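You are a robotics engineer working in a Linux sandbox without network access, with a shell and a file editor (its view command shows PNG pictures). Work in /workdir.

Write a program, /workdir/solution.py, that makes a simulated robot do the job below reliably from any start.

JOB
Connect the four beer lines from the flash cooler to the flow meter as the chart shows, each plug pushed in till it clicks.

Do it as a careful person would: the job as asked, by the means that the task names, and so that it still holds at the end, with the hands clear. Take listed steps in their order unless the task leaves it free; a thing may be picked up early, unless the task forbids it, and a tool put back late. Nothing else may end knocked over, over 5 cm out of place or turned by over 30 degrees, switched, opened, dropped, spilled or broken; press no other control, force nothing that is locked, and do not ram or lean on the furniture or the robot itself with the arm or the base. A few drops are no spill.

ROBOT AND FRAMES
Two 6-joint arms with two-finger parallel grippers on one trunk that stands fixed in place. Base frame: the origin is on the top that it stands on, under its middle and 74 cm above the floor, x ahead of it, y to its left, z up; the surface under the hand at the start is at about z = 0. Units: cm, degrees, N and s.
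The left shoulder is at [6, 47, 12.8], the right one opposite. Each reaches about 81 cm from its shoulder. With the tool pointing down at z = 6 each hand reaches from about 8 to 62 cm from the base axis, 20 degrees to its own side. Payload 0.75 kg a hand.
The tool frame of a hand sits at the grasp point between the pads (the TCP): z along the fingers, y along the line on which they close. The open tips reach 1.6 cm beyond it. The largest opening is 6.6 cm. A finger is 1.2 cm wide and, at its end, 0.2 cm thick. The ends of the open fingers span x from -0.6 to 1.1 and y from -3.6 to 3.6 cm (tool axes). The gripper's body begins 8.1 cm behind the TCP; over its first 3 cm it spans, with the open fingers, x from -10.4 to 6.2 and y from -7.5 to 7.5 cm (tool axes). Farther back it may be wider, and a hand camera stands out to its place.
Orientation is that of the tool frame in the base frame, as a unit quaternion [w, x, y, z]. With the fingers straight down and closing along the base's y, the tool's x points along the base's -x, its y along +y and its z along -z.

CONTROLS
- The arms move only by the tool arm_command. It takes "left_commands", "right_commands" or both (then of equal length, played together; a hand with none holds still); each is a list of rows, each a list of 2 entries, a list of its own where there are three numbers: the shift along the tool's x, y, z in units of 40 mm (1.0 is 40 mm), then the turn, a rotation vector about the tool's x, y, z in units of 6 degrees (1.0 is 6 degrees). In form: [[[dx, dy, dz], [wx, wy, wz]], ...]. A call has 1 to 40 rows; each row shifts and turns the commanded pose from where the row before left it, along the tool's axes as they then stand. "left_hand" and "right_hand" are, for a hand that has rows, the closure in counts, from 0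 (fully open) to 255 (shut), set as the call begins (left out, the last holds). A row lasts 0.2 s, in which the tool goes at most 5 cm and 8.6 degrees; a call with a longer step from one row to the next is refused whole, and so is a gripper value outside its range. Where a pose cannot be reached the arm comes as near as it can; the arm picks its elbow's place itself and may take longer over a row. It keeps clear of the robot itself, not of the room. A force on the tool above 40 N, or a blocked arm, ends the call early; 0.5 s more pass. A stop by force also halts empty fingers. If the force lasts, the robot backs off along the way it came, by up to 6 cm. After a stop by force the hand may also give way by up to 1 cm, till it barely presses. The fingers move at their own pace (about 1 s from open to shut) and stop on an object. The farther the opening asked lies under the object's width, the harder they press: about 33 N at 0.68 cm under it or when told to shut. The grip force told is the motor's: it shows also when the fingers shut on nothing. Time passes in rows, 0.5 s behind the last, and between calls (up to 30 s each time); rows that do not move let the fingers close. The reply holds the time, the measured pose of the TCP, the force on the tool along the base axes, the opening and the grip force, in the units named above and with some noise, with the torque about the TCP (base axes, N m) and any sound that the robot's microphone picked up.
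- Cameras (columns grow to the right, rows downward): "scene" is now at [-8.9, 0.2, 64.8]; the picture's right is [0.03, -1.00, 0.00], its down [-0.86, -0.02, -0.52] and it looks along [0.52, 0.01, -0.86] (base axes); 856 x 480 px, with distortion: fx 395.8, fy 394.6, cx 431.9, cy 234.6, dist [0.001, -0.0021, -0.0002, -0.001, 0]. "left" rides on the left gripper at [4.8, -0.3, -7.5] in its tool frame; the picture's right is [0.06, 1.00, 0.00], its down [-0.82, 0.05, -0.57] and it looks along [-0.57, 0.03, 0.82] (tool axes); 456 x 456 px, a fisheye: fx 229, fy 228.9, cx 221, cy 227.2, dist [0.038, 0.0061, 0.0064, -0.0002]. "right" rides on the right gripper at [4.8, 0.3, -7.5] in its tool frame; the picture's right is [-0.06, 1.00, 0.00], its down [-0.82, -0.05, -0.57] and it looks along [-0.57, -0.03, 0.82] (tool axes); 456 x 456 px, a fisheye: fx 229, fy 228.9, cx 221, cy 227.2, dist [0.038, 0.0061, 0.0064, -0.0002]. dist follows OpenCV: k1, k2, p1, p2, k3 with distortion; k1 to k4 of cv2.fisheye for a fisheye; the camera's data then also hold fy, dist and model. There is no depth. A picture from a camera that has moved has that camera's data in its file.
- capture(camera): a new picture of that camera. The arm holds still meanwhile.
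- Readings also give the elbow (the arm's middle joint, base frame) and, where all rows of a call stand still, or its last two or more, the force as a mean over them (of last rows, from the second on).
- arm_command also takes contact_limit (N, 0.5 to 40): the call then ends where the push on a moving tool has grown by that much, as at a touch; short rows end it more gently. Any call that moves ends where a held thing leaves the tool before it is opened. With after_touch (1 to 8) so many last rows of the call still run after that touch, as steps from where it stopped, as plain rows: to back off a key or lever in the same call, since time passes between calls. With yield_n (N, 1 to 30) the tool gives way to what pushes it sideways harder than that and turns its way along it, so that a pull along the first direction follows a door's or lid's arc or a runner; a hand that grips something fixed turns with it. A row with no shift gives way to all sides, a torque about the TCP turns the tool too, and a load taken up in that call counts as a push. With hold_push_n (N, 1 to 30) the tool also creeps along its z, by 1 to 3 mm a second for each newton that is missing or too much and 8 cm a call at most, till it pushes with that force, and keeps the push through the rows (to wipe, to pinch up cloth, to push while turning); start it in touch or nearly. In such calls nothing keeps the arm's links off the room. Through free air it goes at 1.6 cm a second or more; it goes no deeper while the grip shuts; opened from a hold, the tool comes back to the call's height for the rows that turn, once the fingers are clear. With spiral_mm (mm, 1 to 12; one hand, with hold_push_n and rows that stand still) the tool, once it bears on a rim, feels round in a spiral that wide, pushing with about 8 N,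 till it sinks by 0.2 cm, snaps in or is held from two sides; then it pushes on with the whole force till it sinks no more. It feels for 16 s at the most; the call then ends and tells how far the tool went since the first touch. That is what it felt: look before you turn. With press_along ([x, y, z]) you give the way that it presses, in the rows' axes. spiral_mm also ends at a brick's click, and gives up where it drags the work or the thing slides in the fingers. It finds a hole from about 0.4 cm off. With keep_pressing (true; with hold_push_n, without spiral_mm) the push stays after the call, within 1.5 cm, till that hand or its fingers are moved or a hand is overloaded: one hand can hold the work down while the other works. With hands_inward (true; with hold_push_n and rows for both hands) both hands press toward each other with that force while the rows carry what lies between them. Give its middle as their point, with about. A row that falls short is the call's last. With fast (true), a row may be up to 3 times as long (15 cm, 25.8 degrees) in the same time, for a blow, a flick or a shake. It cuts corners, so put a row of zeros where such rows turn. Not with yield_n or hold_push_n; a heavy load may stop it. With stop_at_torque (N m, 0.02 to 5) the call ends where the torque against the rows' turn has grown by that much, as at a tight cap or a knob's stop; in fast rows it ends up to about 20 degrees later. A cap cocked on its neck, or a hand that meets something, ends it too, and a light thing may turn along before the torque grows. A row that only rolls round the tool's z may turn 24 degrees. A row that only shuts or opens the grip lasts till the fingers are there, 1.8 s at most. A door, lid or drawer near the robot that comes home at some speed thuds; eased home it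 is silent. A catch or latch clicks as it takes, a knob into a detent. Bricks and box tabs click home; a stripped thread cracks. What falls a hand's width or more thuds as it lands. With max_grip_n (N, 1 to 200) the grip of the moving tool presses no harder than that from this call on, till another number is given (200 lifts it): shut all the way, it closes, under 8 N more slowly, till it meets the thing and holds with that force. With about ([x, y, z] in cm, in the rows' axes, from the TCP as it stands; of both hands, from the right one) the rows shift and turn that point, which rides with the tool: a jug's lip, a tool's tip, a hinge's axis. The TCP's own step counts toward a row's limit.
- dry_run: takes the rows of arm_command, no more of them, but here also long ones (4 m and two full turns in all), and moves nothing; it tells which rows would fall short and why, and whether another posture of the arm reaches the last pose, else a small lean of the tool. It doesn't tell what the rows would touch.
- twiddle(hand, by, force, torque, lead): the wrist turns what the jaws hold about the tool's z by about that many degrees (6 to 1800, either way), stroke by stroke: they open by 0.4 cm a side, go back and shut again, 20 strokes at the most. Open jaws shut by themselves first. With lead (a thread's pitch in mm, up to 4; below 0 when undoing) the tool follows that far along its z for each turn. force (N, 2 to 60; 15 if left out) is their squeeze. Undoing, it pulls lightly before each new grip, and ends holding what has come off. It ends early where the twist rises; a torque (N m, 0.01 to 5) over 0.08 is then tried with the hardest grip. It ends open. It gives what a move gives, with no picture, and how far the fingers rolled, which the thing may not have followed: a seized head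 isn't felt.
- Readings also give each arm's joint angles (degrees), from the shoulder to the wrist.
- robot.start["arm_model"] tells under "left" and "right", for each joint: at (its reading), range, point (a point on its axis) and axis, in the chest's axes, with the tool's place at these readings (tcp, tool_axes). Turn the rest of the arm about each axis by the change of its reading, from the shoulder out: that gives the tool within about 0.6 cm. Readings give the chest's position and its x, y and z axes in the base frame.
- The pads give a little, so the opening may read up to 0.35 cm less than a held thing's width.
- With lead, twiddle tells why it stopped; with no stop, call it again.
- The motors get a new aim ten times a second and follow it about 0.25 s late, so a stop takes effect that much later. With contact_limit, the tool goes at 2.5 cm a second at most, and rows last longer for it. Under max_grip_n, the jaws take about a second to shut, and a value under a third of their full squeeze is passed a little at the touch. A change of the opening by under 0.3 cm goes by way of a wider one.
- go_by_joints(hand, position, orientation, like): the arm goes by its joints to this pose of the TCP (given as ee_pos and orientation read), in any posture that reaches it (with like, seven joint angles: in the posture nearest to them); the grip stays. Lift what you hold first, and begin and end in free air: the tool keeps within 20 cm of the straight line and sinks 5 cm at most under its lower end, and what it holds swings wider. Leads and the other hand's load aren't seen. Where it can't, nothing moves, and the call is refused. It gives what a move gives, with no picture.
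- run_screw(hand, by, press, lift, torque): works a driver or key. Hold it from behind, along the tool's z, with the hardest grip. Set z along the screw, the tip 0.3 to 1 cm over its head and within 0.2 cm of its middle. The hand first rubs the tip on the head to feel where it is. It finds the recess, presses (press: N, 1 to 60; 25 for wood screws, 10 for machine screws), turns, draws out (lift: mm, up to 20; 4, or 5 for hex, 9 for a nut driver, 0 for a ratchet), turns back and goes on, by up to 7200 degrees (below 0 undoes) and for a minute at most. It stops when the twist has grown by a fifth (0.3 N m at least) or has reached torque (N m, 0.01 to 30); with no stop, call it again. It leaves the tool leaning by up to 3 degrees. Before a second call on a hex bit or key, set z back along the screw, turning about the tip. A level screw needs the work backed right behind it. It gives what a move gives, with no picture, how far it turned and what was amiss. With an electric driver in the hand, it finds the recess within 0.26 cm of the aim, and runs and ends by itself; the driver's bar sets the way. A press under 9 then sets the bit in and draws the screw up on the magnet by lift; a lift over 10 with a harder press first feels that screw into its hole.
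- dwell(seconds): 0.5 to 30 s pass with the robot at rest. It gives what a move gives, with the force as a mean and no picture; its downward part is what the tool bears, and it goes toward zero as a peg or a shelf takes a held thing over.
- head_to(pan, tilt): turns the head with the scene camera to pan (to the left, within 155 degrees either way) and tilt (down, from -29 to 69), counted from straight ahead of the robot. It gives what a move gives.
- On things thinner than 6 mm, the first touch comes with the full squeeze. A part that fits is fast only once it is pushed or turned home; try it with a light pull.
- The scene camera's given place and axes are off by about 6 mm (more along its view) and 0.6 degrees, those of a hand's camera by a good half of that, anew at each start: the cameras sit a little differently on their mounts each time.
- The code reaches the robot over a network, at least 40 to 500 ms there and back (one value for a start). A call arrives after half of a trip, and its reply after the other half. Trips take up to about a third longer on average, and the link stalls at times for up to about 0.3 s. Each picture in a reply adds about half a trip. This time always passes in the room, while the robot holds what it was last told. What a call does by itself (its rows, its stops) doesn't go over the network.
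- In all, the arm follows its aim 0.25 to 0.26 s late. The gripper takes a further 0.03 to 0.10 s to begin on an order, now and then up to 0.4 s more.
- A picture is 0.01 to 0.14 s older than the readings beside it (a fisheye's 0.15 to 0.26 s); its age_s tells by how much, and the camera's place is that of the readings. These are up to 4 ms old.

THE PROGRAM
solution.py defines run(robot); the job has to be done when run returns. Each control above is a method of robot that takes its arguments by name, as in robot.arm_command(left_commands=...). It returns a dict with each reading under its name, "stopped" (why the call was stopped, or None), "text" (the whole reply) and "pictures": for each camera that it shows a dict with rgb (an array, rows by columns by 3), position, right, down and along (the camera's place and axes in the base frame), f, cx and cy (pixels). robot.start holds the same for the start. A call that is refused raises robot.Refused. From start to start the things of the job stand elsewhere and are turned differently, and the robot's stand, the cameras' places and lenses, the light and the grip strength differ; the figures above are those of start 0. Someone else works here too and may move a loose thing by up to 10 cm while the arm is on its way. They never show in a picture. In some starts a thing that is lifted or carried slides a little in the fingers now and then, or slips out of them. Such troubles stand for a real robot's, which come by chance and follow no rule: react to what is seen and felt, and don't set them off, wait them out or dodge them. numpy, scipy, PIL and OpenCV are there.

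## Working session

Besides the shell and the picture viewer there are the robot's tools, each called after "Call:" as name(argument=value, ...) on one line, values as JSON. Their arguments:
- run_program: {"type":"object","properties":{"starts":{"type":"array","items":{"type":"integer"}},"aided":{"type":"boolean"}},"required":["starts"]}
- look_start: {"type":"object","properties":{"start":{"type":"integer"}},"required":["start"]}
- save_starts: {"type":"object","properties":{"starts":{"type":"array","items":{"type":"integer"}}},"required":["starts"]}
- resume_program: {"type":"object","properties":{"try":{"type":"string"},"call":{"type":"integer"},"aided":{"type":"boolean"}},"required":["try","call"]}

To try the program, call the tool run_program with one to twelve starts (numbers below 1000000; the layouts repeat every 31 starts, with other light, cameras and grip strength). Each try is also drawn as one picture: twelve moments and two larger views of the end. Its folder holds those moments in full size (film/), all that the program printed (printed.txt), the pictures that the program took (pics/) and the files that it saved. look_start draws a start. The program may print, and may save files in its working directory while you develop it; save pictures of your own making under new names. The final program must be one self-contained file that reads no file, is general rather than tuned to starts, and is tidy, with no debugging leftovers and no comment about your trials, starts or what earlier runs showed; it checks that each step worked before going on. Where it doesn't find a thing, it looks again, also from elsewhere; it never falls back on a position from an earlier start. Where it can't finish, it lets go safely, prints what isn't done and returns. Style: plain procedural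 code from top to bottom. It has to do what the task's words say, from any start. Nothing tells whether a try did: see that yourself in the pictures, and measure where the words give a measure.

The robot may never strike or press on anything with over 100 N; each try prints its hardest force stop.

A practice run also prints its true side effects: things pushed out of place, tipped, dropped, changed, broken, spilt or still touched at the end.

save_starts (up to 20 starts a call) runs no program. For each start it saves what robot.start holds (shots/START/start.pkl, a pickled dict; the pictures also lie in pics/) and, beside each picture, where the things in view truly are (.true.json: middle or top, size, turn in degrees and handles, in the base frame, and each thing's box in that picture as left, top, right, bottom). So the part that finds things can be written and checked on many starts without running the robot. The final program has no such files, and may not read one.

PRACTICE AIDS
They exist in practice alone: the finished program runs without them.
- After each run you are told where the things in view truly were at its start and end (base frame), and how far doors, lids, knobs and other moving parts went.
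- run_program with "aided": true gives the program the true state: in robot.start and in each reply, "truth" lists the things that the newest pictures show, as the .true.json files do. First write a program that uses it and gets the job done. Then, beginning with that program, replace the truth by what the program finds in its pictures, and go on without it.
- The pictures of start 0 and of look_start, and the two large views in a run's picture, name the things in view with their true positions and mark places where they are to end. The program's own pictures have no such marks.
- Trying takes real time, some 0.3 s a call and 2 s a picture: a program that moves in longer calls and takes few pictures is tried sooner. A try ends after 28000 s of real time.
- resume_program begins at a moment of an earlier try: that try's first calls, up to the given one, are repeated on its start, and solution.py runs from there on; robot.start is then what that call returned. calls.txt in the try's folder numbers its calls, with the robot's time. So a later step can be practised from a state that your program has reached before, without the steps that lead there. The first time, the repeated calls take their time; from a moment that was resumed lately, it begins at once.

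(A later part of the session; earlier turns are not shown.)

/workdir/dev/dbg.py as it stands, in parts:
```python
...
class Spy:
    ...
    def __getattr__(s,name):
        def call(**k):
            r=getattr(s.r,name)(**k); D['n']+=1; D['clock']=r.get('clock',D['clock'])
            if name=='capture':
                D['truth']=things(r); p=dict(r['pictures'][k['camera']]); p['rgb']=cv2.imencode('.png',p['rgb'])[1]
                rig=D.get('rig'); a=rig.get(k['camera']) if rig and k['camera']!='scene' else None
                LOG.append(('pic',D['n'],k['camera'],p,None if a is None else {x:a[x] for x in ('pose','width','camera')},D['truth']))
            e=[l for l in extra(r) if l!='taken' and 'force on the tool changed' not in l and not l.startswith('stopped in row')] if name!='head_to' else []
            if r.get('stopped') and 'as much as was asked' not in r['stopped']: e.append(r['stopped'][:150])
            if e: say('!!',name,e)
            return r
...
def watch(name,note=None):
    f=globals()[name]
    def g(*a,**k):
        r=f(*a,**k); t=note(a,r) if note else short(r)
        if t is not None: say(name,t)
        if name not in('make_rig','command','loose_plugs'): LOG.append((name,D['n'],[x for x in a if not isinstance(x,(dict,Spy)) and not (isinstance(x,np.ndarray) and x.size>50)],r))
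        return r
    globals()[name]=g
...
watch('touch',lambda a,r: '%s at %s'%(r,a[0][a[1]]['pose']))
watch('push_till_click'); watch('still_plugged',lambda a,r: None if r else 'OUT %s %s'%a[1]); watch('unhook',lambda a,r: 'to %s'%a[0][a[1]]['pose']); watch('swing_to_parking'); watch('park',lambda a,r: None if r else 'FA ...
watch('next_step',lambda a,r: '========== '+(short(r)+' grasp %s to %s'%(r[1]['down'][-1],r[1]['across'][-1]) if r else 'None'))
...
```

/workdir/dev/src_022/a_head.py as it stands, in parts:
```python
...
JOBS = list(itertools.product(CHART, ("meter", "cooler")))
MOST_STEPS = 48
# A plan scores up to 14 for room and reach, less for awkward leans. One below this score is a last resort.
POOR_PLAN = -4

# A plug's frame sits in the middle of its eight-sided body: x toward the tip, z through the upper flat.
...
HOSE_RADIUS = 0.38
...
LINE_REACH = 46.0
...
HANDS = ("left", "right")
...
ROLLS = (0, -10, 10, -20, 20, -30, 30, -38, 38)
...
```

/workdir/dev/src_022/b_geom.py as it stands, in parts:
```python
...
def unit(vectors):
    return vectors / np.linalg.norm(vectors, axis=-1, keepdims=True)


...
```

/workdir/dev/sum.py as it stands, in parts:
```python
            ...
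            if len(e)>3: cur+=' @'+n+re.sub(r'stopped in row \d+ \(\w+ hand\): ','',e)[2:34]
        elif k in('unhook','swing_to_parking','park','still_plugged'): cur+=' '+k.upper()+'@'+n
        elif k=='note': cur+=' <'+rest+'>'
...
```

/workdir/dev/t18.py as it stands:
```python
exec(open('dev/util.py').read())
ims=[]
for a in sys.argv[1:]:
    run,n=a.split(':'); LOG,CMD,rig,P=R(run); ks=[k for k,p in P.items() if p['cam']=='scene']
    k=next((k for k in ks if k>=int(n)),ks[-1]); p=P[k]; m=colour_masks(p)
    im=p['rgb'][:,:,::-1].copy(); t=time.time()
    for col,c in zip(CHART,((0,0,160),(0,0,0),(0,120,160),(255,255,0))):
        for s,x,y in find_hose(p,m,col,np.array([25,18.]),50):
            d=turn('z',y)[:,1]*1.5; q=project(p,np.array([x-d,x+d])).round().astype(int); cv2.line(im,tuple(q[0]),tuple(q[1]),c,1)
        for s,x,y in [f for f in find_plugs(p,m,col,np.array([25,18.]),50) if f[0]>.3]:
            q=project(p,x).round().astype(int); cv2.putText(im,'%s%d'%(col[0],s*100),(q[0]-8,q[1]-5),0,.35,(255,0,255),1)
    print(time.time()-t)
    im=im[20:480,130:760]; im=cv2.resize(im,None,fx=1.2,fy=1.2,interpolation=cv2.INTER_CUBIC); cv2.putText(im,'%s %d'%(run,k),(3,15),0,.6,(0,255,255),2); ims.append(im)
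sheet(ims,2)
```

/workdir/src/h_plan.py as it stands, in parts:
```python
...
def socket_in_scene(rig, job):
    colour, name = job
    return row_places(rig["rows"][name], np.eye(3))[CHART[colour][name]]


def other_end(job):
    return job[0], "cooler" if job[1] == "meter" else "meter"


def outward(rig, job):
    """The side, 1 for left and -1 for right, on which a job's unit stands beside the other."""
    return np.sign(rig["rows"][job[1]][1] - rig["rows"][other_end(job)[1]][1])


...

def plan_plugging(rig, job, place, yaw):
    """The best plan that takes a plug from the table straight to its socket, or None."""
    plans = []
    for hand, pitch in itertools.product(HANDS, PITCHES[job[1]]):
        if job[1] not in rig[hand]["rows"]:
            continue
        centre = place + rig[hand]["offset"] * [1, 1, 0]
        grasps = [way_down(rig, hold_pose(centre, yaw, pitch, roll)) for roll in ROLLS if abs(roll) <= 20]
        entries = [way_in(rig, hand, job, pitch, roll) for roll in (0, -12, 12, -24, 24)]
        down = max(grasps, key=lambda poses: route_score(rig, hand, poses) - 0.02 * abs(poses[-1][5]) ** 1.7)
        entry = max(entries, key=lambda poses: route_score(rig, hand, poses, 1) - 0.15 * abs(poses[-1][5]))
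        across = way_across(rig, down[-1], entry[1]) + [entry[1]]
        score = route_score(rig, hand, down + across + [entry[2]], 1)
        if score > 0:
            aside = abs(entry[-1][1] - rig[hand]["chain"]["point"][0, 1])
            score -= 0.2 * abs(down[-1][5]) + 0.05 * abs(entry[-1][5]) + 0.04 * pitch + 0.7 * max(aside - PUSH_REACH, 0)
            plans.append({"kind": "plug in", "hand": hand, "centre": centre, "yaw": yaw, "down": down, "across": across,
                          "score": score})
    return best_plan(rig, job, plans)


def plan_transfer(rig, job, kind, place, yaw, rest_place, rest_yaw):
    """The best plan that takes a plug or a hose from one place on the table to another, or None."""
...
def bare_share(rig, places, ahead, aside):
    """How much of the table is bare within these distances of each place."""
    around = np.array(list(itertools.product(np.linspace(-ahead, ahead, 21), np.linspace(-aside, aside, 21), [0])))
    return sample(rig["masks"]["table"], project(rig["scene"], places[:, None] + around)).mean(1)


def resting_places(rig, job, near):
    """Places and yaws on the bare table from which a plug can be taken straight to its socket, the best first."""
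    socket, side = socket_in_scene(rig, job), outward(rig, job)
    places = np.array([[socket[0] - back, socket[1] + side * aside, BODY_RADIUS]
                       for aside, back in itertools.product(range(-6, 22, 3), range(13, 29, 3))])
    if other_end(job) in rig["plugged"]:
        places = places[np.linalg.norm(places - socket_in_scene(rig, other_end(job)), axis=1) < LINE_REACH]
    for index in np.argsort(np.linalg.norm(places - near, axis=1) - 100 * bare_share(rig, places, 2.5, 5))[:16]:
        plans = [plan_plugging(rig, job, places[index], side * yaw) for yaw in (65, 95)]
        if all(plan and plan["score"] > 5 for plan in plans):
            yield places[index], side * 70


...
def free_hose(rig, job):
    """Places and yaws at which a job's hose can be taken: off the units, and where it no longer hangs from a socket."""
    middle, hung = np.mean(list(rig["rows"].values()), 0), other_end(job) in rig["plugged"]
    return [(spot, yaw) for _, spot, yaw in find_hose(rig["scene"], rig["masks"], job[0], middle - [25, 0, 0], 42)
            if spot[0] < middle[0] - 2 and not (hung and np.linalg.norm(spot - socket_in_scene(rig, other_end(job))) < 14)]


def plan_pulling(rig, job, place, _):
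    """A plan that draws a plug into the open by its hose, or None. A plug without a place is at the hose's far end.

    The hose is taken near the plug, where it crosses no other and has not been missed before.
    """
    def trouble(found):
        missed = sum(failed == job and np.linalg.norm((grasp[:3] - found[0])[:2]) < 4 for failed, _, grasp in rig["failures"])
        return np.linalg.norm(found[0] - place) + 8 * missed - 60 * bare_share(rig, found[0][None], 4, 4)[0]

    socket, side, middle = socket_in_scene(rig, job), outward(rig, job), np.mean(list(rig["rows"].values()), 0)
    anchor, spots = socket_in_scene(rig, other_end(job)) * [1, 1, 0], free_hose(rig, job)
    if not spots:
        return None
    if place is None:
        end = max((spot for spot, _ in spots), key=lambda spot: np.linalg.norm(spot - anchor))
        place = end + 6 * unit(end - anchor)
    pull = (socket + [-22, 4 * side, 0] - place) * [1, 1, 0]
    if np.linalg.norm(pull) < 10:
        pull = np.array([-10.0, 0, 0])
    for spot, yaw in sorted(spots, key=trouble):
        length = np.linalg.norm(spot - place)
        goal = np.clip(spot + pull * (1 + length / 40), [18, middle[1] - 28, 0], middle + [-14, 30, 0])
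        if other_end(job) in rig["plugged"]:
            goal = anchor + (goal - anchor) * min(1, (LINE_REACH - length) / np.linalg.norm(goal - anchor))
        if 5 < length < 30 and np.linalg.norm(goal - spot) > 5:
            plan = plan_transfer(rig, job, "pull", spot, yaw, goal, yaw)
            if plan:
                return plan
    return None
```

View /workdir/dev/a.png

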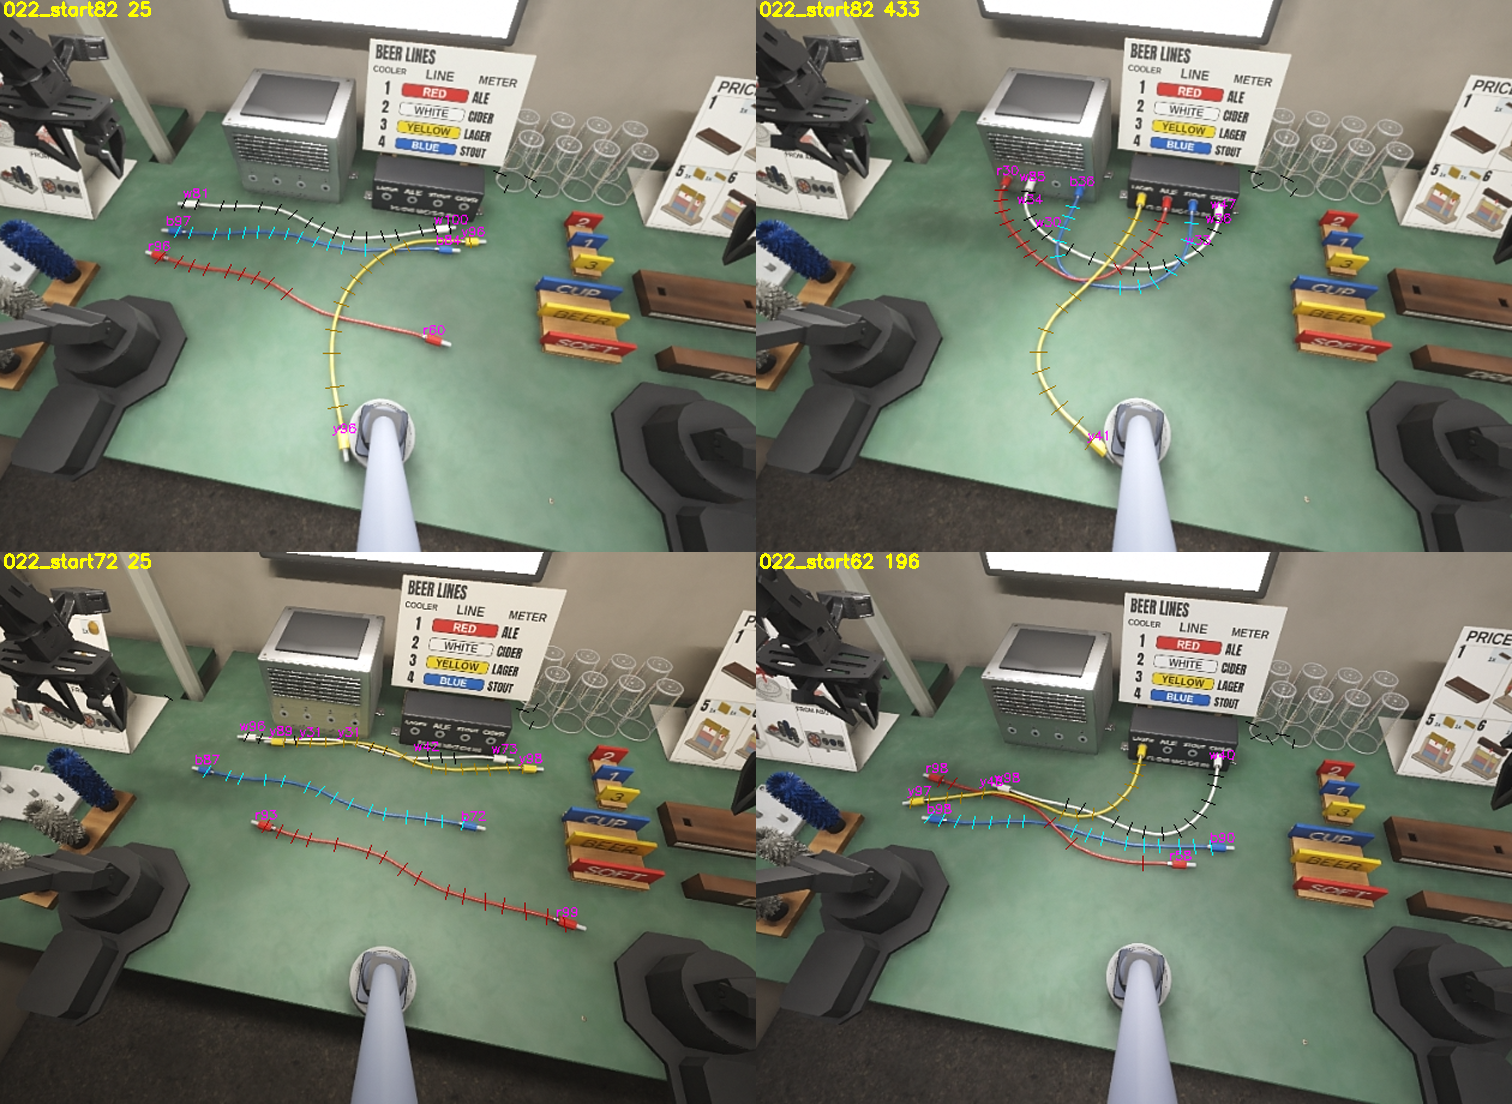

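```bash
cd /workdir; python3 - <<'E'
s=open('src/h_plan.py').read()
s=s[:s.index('def plan_pulling')]+'''def pulling_goals(rig, job, place, spot):
    """Where to take a hose from a spot so that its plug, trailing from a place, comes to lie best; the best first."""
    middle, length = np.mean(list(rig["rows"].values()), 0), np.linalg.norm(spot - place)
    goals = np.array([[middle[0] - back, middle[1] + aside, HOSE_RADIUS]
                      for back, aside in itertools.product(range(14, 36, 3), range(-28, 31, 3))])
    if other_end(job) in rig["plugged"]:
        anchor = socket_in_scene(rig, other_end(job))
        goals = goals[np.linalg.norm(goals - anchor, axis=1) < max(LINE_REACH - length, np.linalg.norm(spot - anchor))]
    goals = goals[np.linalg.norm(goals - place, axis=1) > length + 5]
    ends = goals + length * unit(place - goals)
    wanted = socket_in_scene(rig, job) + [-22, 4 * outward(rig, job), 0]
    cost = np.linalg.norm((ends - wanted) * [1, 0.5, 0], axis=1) + 0.2 * np.linalg.norm(goals - spot, axis=1)
    return goals[np.argsort(cost - 30 * bare_share(rig, ends, 4, 4))] if len(goals) else goals


def plan_pulling(rig, job, place, _):
    """A plan that draws a plug into the open by its hose, or None. A plug without a place is at the hose's far end.

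    The hose is taken near the plug, where it crosses no other and has not been missed before.
    """
    def trouble(found):
        missed = sum(failed == job and np.linalg.norm((grasp[:3] - found[0])[:2]) < 4 for failed, _, grasp in rig["failures"])
        return np.linalg.norm(found[0] - place) + 8 * missed - 60 * bare_share(rig, found[0][None], 4, 4)[0]

    anchor, spots = socket_in_scene(rig, other_end(job)) * [1, 1, 0], free_hose(rig, job)
    if spots and place is None:
        end = max((spot for spot, _ in spots), key=lambda spot: np.linalg.norm(spot - anchor))
        place = end + 6 * unit(end - anchor)
    plans = (plan_transfer(rig, job, "pull", spot, yaw, goal, yaw) for spot, yaw in sorted(spots, key=trouble)
             if 5 < np.linalg.norm(spot - place) < 35 for goal in pulling_goals(rig, job, place, spot)[:9:4])
    return next(filter(None, plans), None)
'''
open('src/h_plan.py','w').write(s)
E
python3 dev/t19.py 022_start82:433:ym,rm,rc,wm,wc,bm,bc 022_start82:20 022_start72:438:ym,yc,rm,rc,wc,bm,bc 022_start72:77 022_start59:20 | sed 's/cov.*| \(pull\|- \)/\1/'; python3 dev/t18.py 022_start59:20 022_start90:20
```

```text
## 022_start82:433:ym,rm,rc,wm,wc,bm,bc [46.25 -2.25  5.  ] 1.8s
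yc 0.40 [-3.  6.] -120.0 pull l [  3  14 -130  45  0.]>[30 37.] 1 0s
next (('yellow', 'cooler'), 'pull')
## 022_start82:20 [46.25 -2.25  5.  ] 1.5s
rc 0.97 [26. 50.] 80.0 pull l [25 45 80 5 0.]>[23 36.] 2 0s
rm 0.60 [17. -7.] -100.0 pull l [22 22 60 25 0.]>[32 27.] 14 1s
wm 1.00 [43. -7.] -70.0 pull l [ 40  3 -70 25  0.]>[ 17 -12.] -0 1s
wc 0.84 [40. 49.] 90.0 pull l [ 41 44 -80 45  0.]>[26 28.] 13 1s
yc 0.97 [-1.  6.] -160.0 pull l [ 15  11 -170  25  0.]>[30 42.] 3 1s
ym 0.92 [ 41. -13.] -80.0 pull l [ 27  9 -30 25  0.]>[11 21.] 14 1s
bc 0.98 [32. 50.] 90.0 pull l [ 33 42 -80 25  0.]>[26 13.] 14 1s
bm 0.84 [37. -8.] -80.0 pull r [ 36  8 100 45  0.]>[12 -7.] 1 1s
next (('yellow', 'meter'), 'plug in')
## 022_start72:438:ym,yc,rm,rc,wc,bm,bc [52.5 -8.   5. ] 1.6s
wm 0.58 [49. -4.] 0.0 pull l [ 31  0 -50  5  0.]>[32 17.] 13 1s
next (('white', 'meter'), 'pull')
## 022_start72:77 [52.5 -8.   5. ] 2.1s
rm 0.99 [ 16. -30.] -100.0 pull r [ 15 -19 -90  5  0.]>[31 -4.] 10 1s
rc 0.91 [25. 27.] 80.0 pull l [ 23 20 -90 25  0.]>[38 38.] 14 1s
wm 1.00 [ 52. -17.] -80.0 pull l [ 45  1 -60 25  0.]>[26 5.] 7 1s
wc 0.98 [41. 39.] 70.0 pull l [37 35 70 25 0.]>[26 25.] 14 1s
ym 0.96 [ 38. -20.] -60.0 pull l [ 32 -5 -70 25  0.]>[20 11.] 12 1s
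yc 0.96 [47. 30.] 90.0 pull l [45 13 60 25 0.]>[20 7.] 6 1s
bc 0.90 [37. 45.] 80.0 pull l [ 36 39 -90 25  0.]>[29 14.] 14 1s
bm 0.74 [ 32. -13.] -90.0 pull l [32 9 80 5 0.]>[17 13.] 13 1s
next (('white', 'meter'), 'pull')
## 022_start59:20 [46.   -2.25  5.  ] 2.4s
rc 0.97 [18. 40.] 80.0 pull l [18 32 90 25 0.]>[33 28.] 10 1s
rm 0.89 [ 13. -16.] -90.0 pull r [14 -9 90 45 0.]>[27 -3.] 4 0s
wc 0.99 [36. 33.] 120.0 pull l [ 39 27 -70 25  0.]>[24 29.] 3 1s
wm 0.98 [ 40. -22.] -90.0 pull r [ 41 -18 90 25  0.]>[ 18 -12.] 10 1s
yc 0.84 [40. 50.] 90.0 pull l [ 41 45 -90 25  0.]>[24 29.] 13 1s
ym 0.76 [45. -7.] -80.0 - 1s
bc 0.87 [21. 40.] 90.0 pull l [ 23 31 -80  5  0.]>[27 17.] 13 1s
bm 0.76 [ 25. -17.] -90.0 pull r [ 25 -14 -80 25  0.]>[24 -5.] 14 1s
next (('yellow', 'cooler'), 'plug in')
4.628875732421875
4.884292125701904
```

View /workdir/dev/a.png

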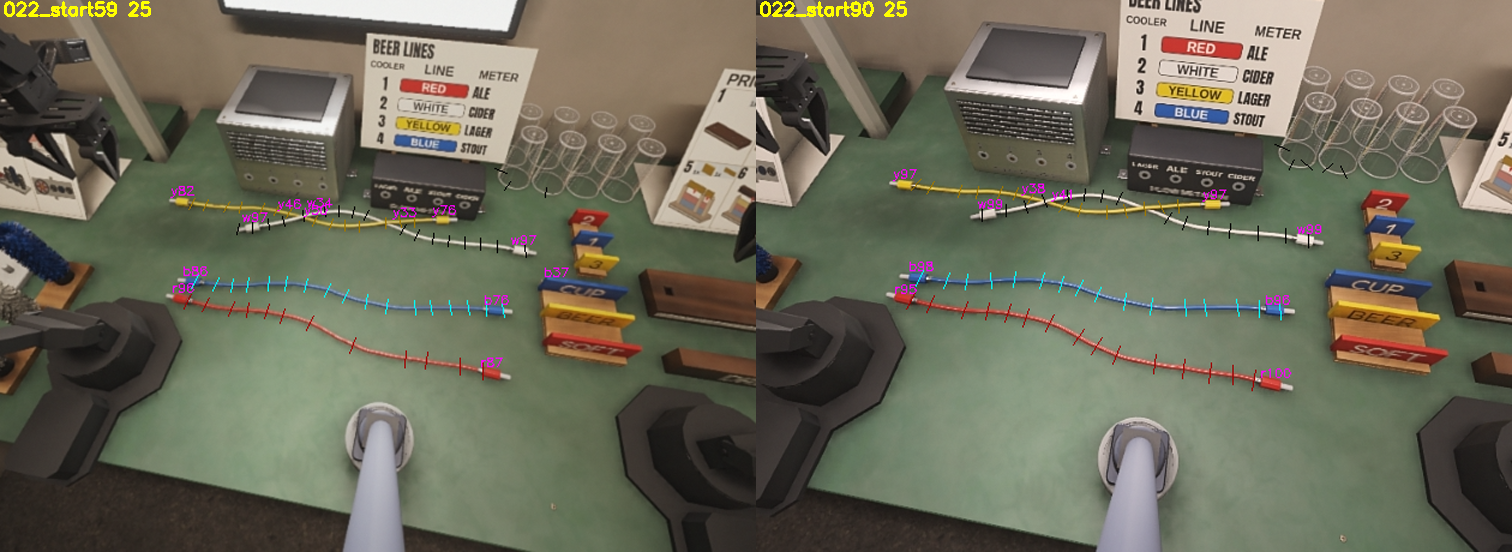

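```bash
cd /workdir; python3 - <<'E'
def sub(path, old, new):
    s=open(path).read(); assert s.count(old)==1,(path,old,s.count(old)); open(path,'w').write(s.replace(old,new))
sub('src/h_plan.py','''    plans = []
    for hand, flip, pitch, roll in itertools.product(HANDS, (0, -180, 180), (5, 25, 45), ROLLS if kind == "move" else [0]):
''','''    plans, rolls = [], [roll for roll in ROLLS if kind == "move" or abs(roll) <= 20]
    for hand, flip, pitch, roll in itertools.product(HANDS, (0, -180, 180), (5, 25, 45), rolls):
''')
sub('src/h_plan.py','''    cost = np.linalg.norm((ends - wanted) * [1, 0.5, 0], axis=1) + 0.2 * np.linalg.norm(goals - spot, axis=1)
    return goals[np.argsort(cost - 30 * bare_share(rig, ends, 4, 4))] if len(goals) else goals
''','''    cost = (np.linalg.norm((ends - wanted) * [1, 0.5, 0], axis=1) + 0.2 * np.linalg.norm(goals - spot, axis=1)
            + 2 * np.maximum(ends[:, 0] - middle[0] + 13, 0))
    return goals[np.argsort(cost - 20 * bare_share(rig, ends, 4, 4))] if len(goals) else goals
''')
E
python3 dev/t19.py 022_start82:433:ym,rm,rc,wm,wc,bm,bc 022_start72:438:ym,yc,rm,rc,wc,bm,bc 022_start72:77 022_start59:20 022_start90:20 | sed 's/cov.*| \(pull\|- \)/\1/'
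```

```text
## 022_start82:433:ym,rm,rc,wm,wc,bm,bc [46.25 -2.25  5.  ] 2.7s
yc 0.40 [-3.  6.] -120.0 pull l [  2  14 -130  25  10.]>[30 36.] 6 1s
next (('yellow', 'cooler'), 'pull')
## 022_start72:438:ym,yc,rm,rc,wc,bm,bc [52.5 -8.   5. ] 2.6s
wm 0.58 [49. -4.] 0.0 pull l [ 30  0 -50 25  0.]>[22 11.] 14 3s
next (('white', 'meter'), 'pull')
## 022_start72:77 [52.5 -8.   5. ] 2.2s
rm 0.99 [ 16. -30.] -100.0 pull r [ 16 -19 -90  5 -10.]>[31 -1.] 12 3s
rc 0.91 [25. 27.] 80.0 pull l [ 23 20 -90 25  0.]>[38 38.] 14 3s
wm 1.00 [ 52. -17.] -80.0 pull r [ 46 -3 -70  5 20.]>[ 16 -19.] 3 1s
wc 0.98 [41. 39.] 70.0 pull l [37 35 70 25 0.]>[26 25.] 14 3s
ym 0.96 [ 38. -20.] -60.0 pull l [ 32 -5 -70 25  0.]>[23 11.] 13 4s
yc 0.96 [47. 30.] 90.0 pull l [ 46 22 -90  5 20.]>[20 23.] -3 1s
bc 0.90 [37. 45.] 80.0 pull l [ 36 39 -90 25  0.]>[29 14.] 14 3s
bm 0.74 [ 32. -13.] -90.0 pull l [32 9 80 5 0.]>[17 13.] 13 3s
next (('white', 'meter'), 'pull')
## 022_start59:20 [46.   -2.25  5.  ] 2.8s
rc 0.97 [18. 40.] 80.0 pull l [18 32 90 25 0.]>[33 40.] 10 2s
rm 0.89 [ 13. -16.] -90.0 pull l [ 15 -6 -90 25 -20.]>[30 5.] 10 2s
wc 0.99 [36. 33.] 120.0 pull l [ 39 27 -70  5 10.]>[21 35.] -1 2s
wm 0.98 [ 40. -22.] -90.0 pull r [ 41 -18 90 25  0.]>[ 18 -15.] 10 2s
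yc 0.84 [40. 50.] 90.0 pull l [ 41 45 -90 25  0.]>[24 29.] 13 2s
ym 0.76 [45. -7.] -80.0 pull r [ 42  3 -80  5 20.]>[18 4.] 2 1s
bc 0.87 [21. 40.] 90.0 pull l [ 23 31 -80  5  0.]>[27 17.] 13 3s
bm 0.76 [ 25. -17.] -90.0 pull r [ 25 -14 -80 25  0.]>[24 -5.] 14 4s
next (('yellow', 'meter'), 'pull')
## 022_start90:20 [47.75 -1.75  5.  ] 3.0s
rm 1.00 [ 15. -16.] -90.0 pull l [ 15 -10 -90 25 -20.]>[30 3.] 10 2s
rc 0.95 [19. 41.] 80.0 pull l [18 32 90 25 0.]>[33 41.] 10 2s
wc 1.00 [38. 33.] 110.0 pull l [ 39 27 -60 25 10.]>[24 30.] 10 3s
wm 1.00 [ 42. -23.] -90.0 pull r [ 41 -18 90 25  0.]>[ 18 -12.] 10 2s
yc 0.98 [42. 51.] 90.0 pull l [ 41 45 -90  5  0.]>[24 29.] 13 1s
ym 0.97 [47. -6.] -80.0 pull r [ 42  3 100  5 -20.]>[18 6.] -0 2s
bc 0.99 [23. 40.] 90.0 pull l [ 23 31 -80  5  0.]>[27 17.] 13 4s
bm 0.94 [ 27. -17.] -80.0 pull r [ 25 -14 -80 25  0.]>[23 -5.] 14 4s
next (('yellow', 'meter'), 'pull')
```

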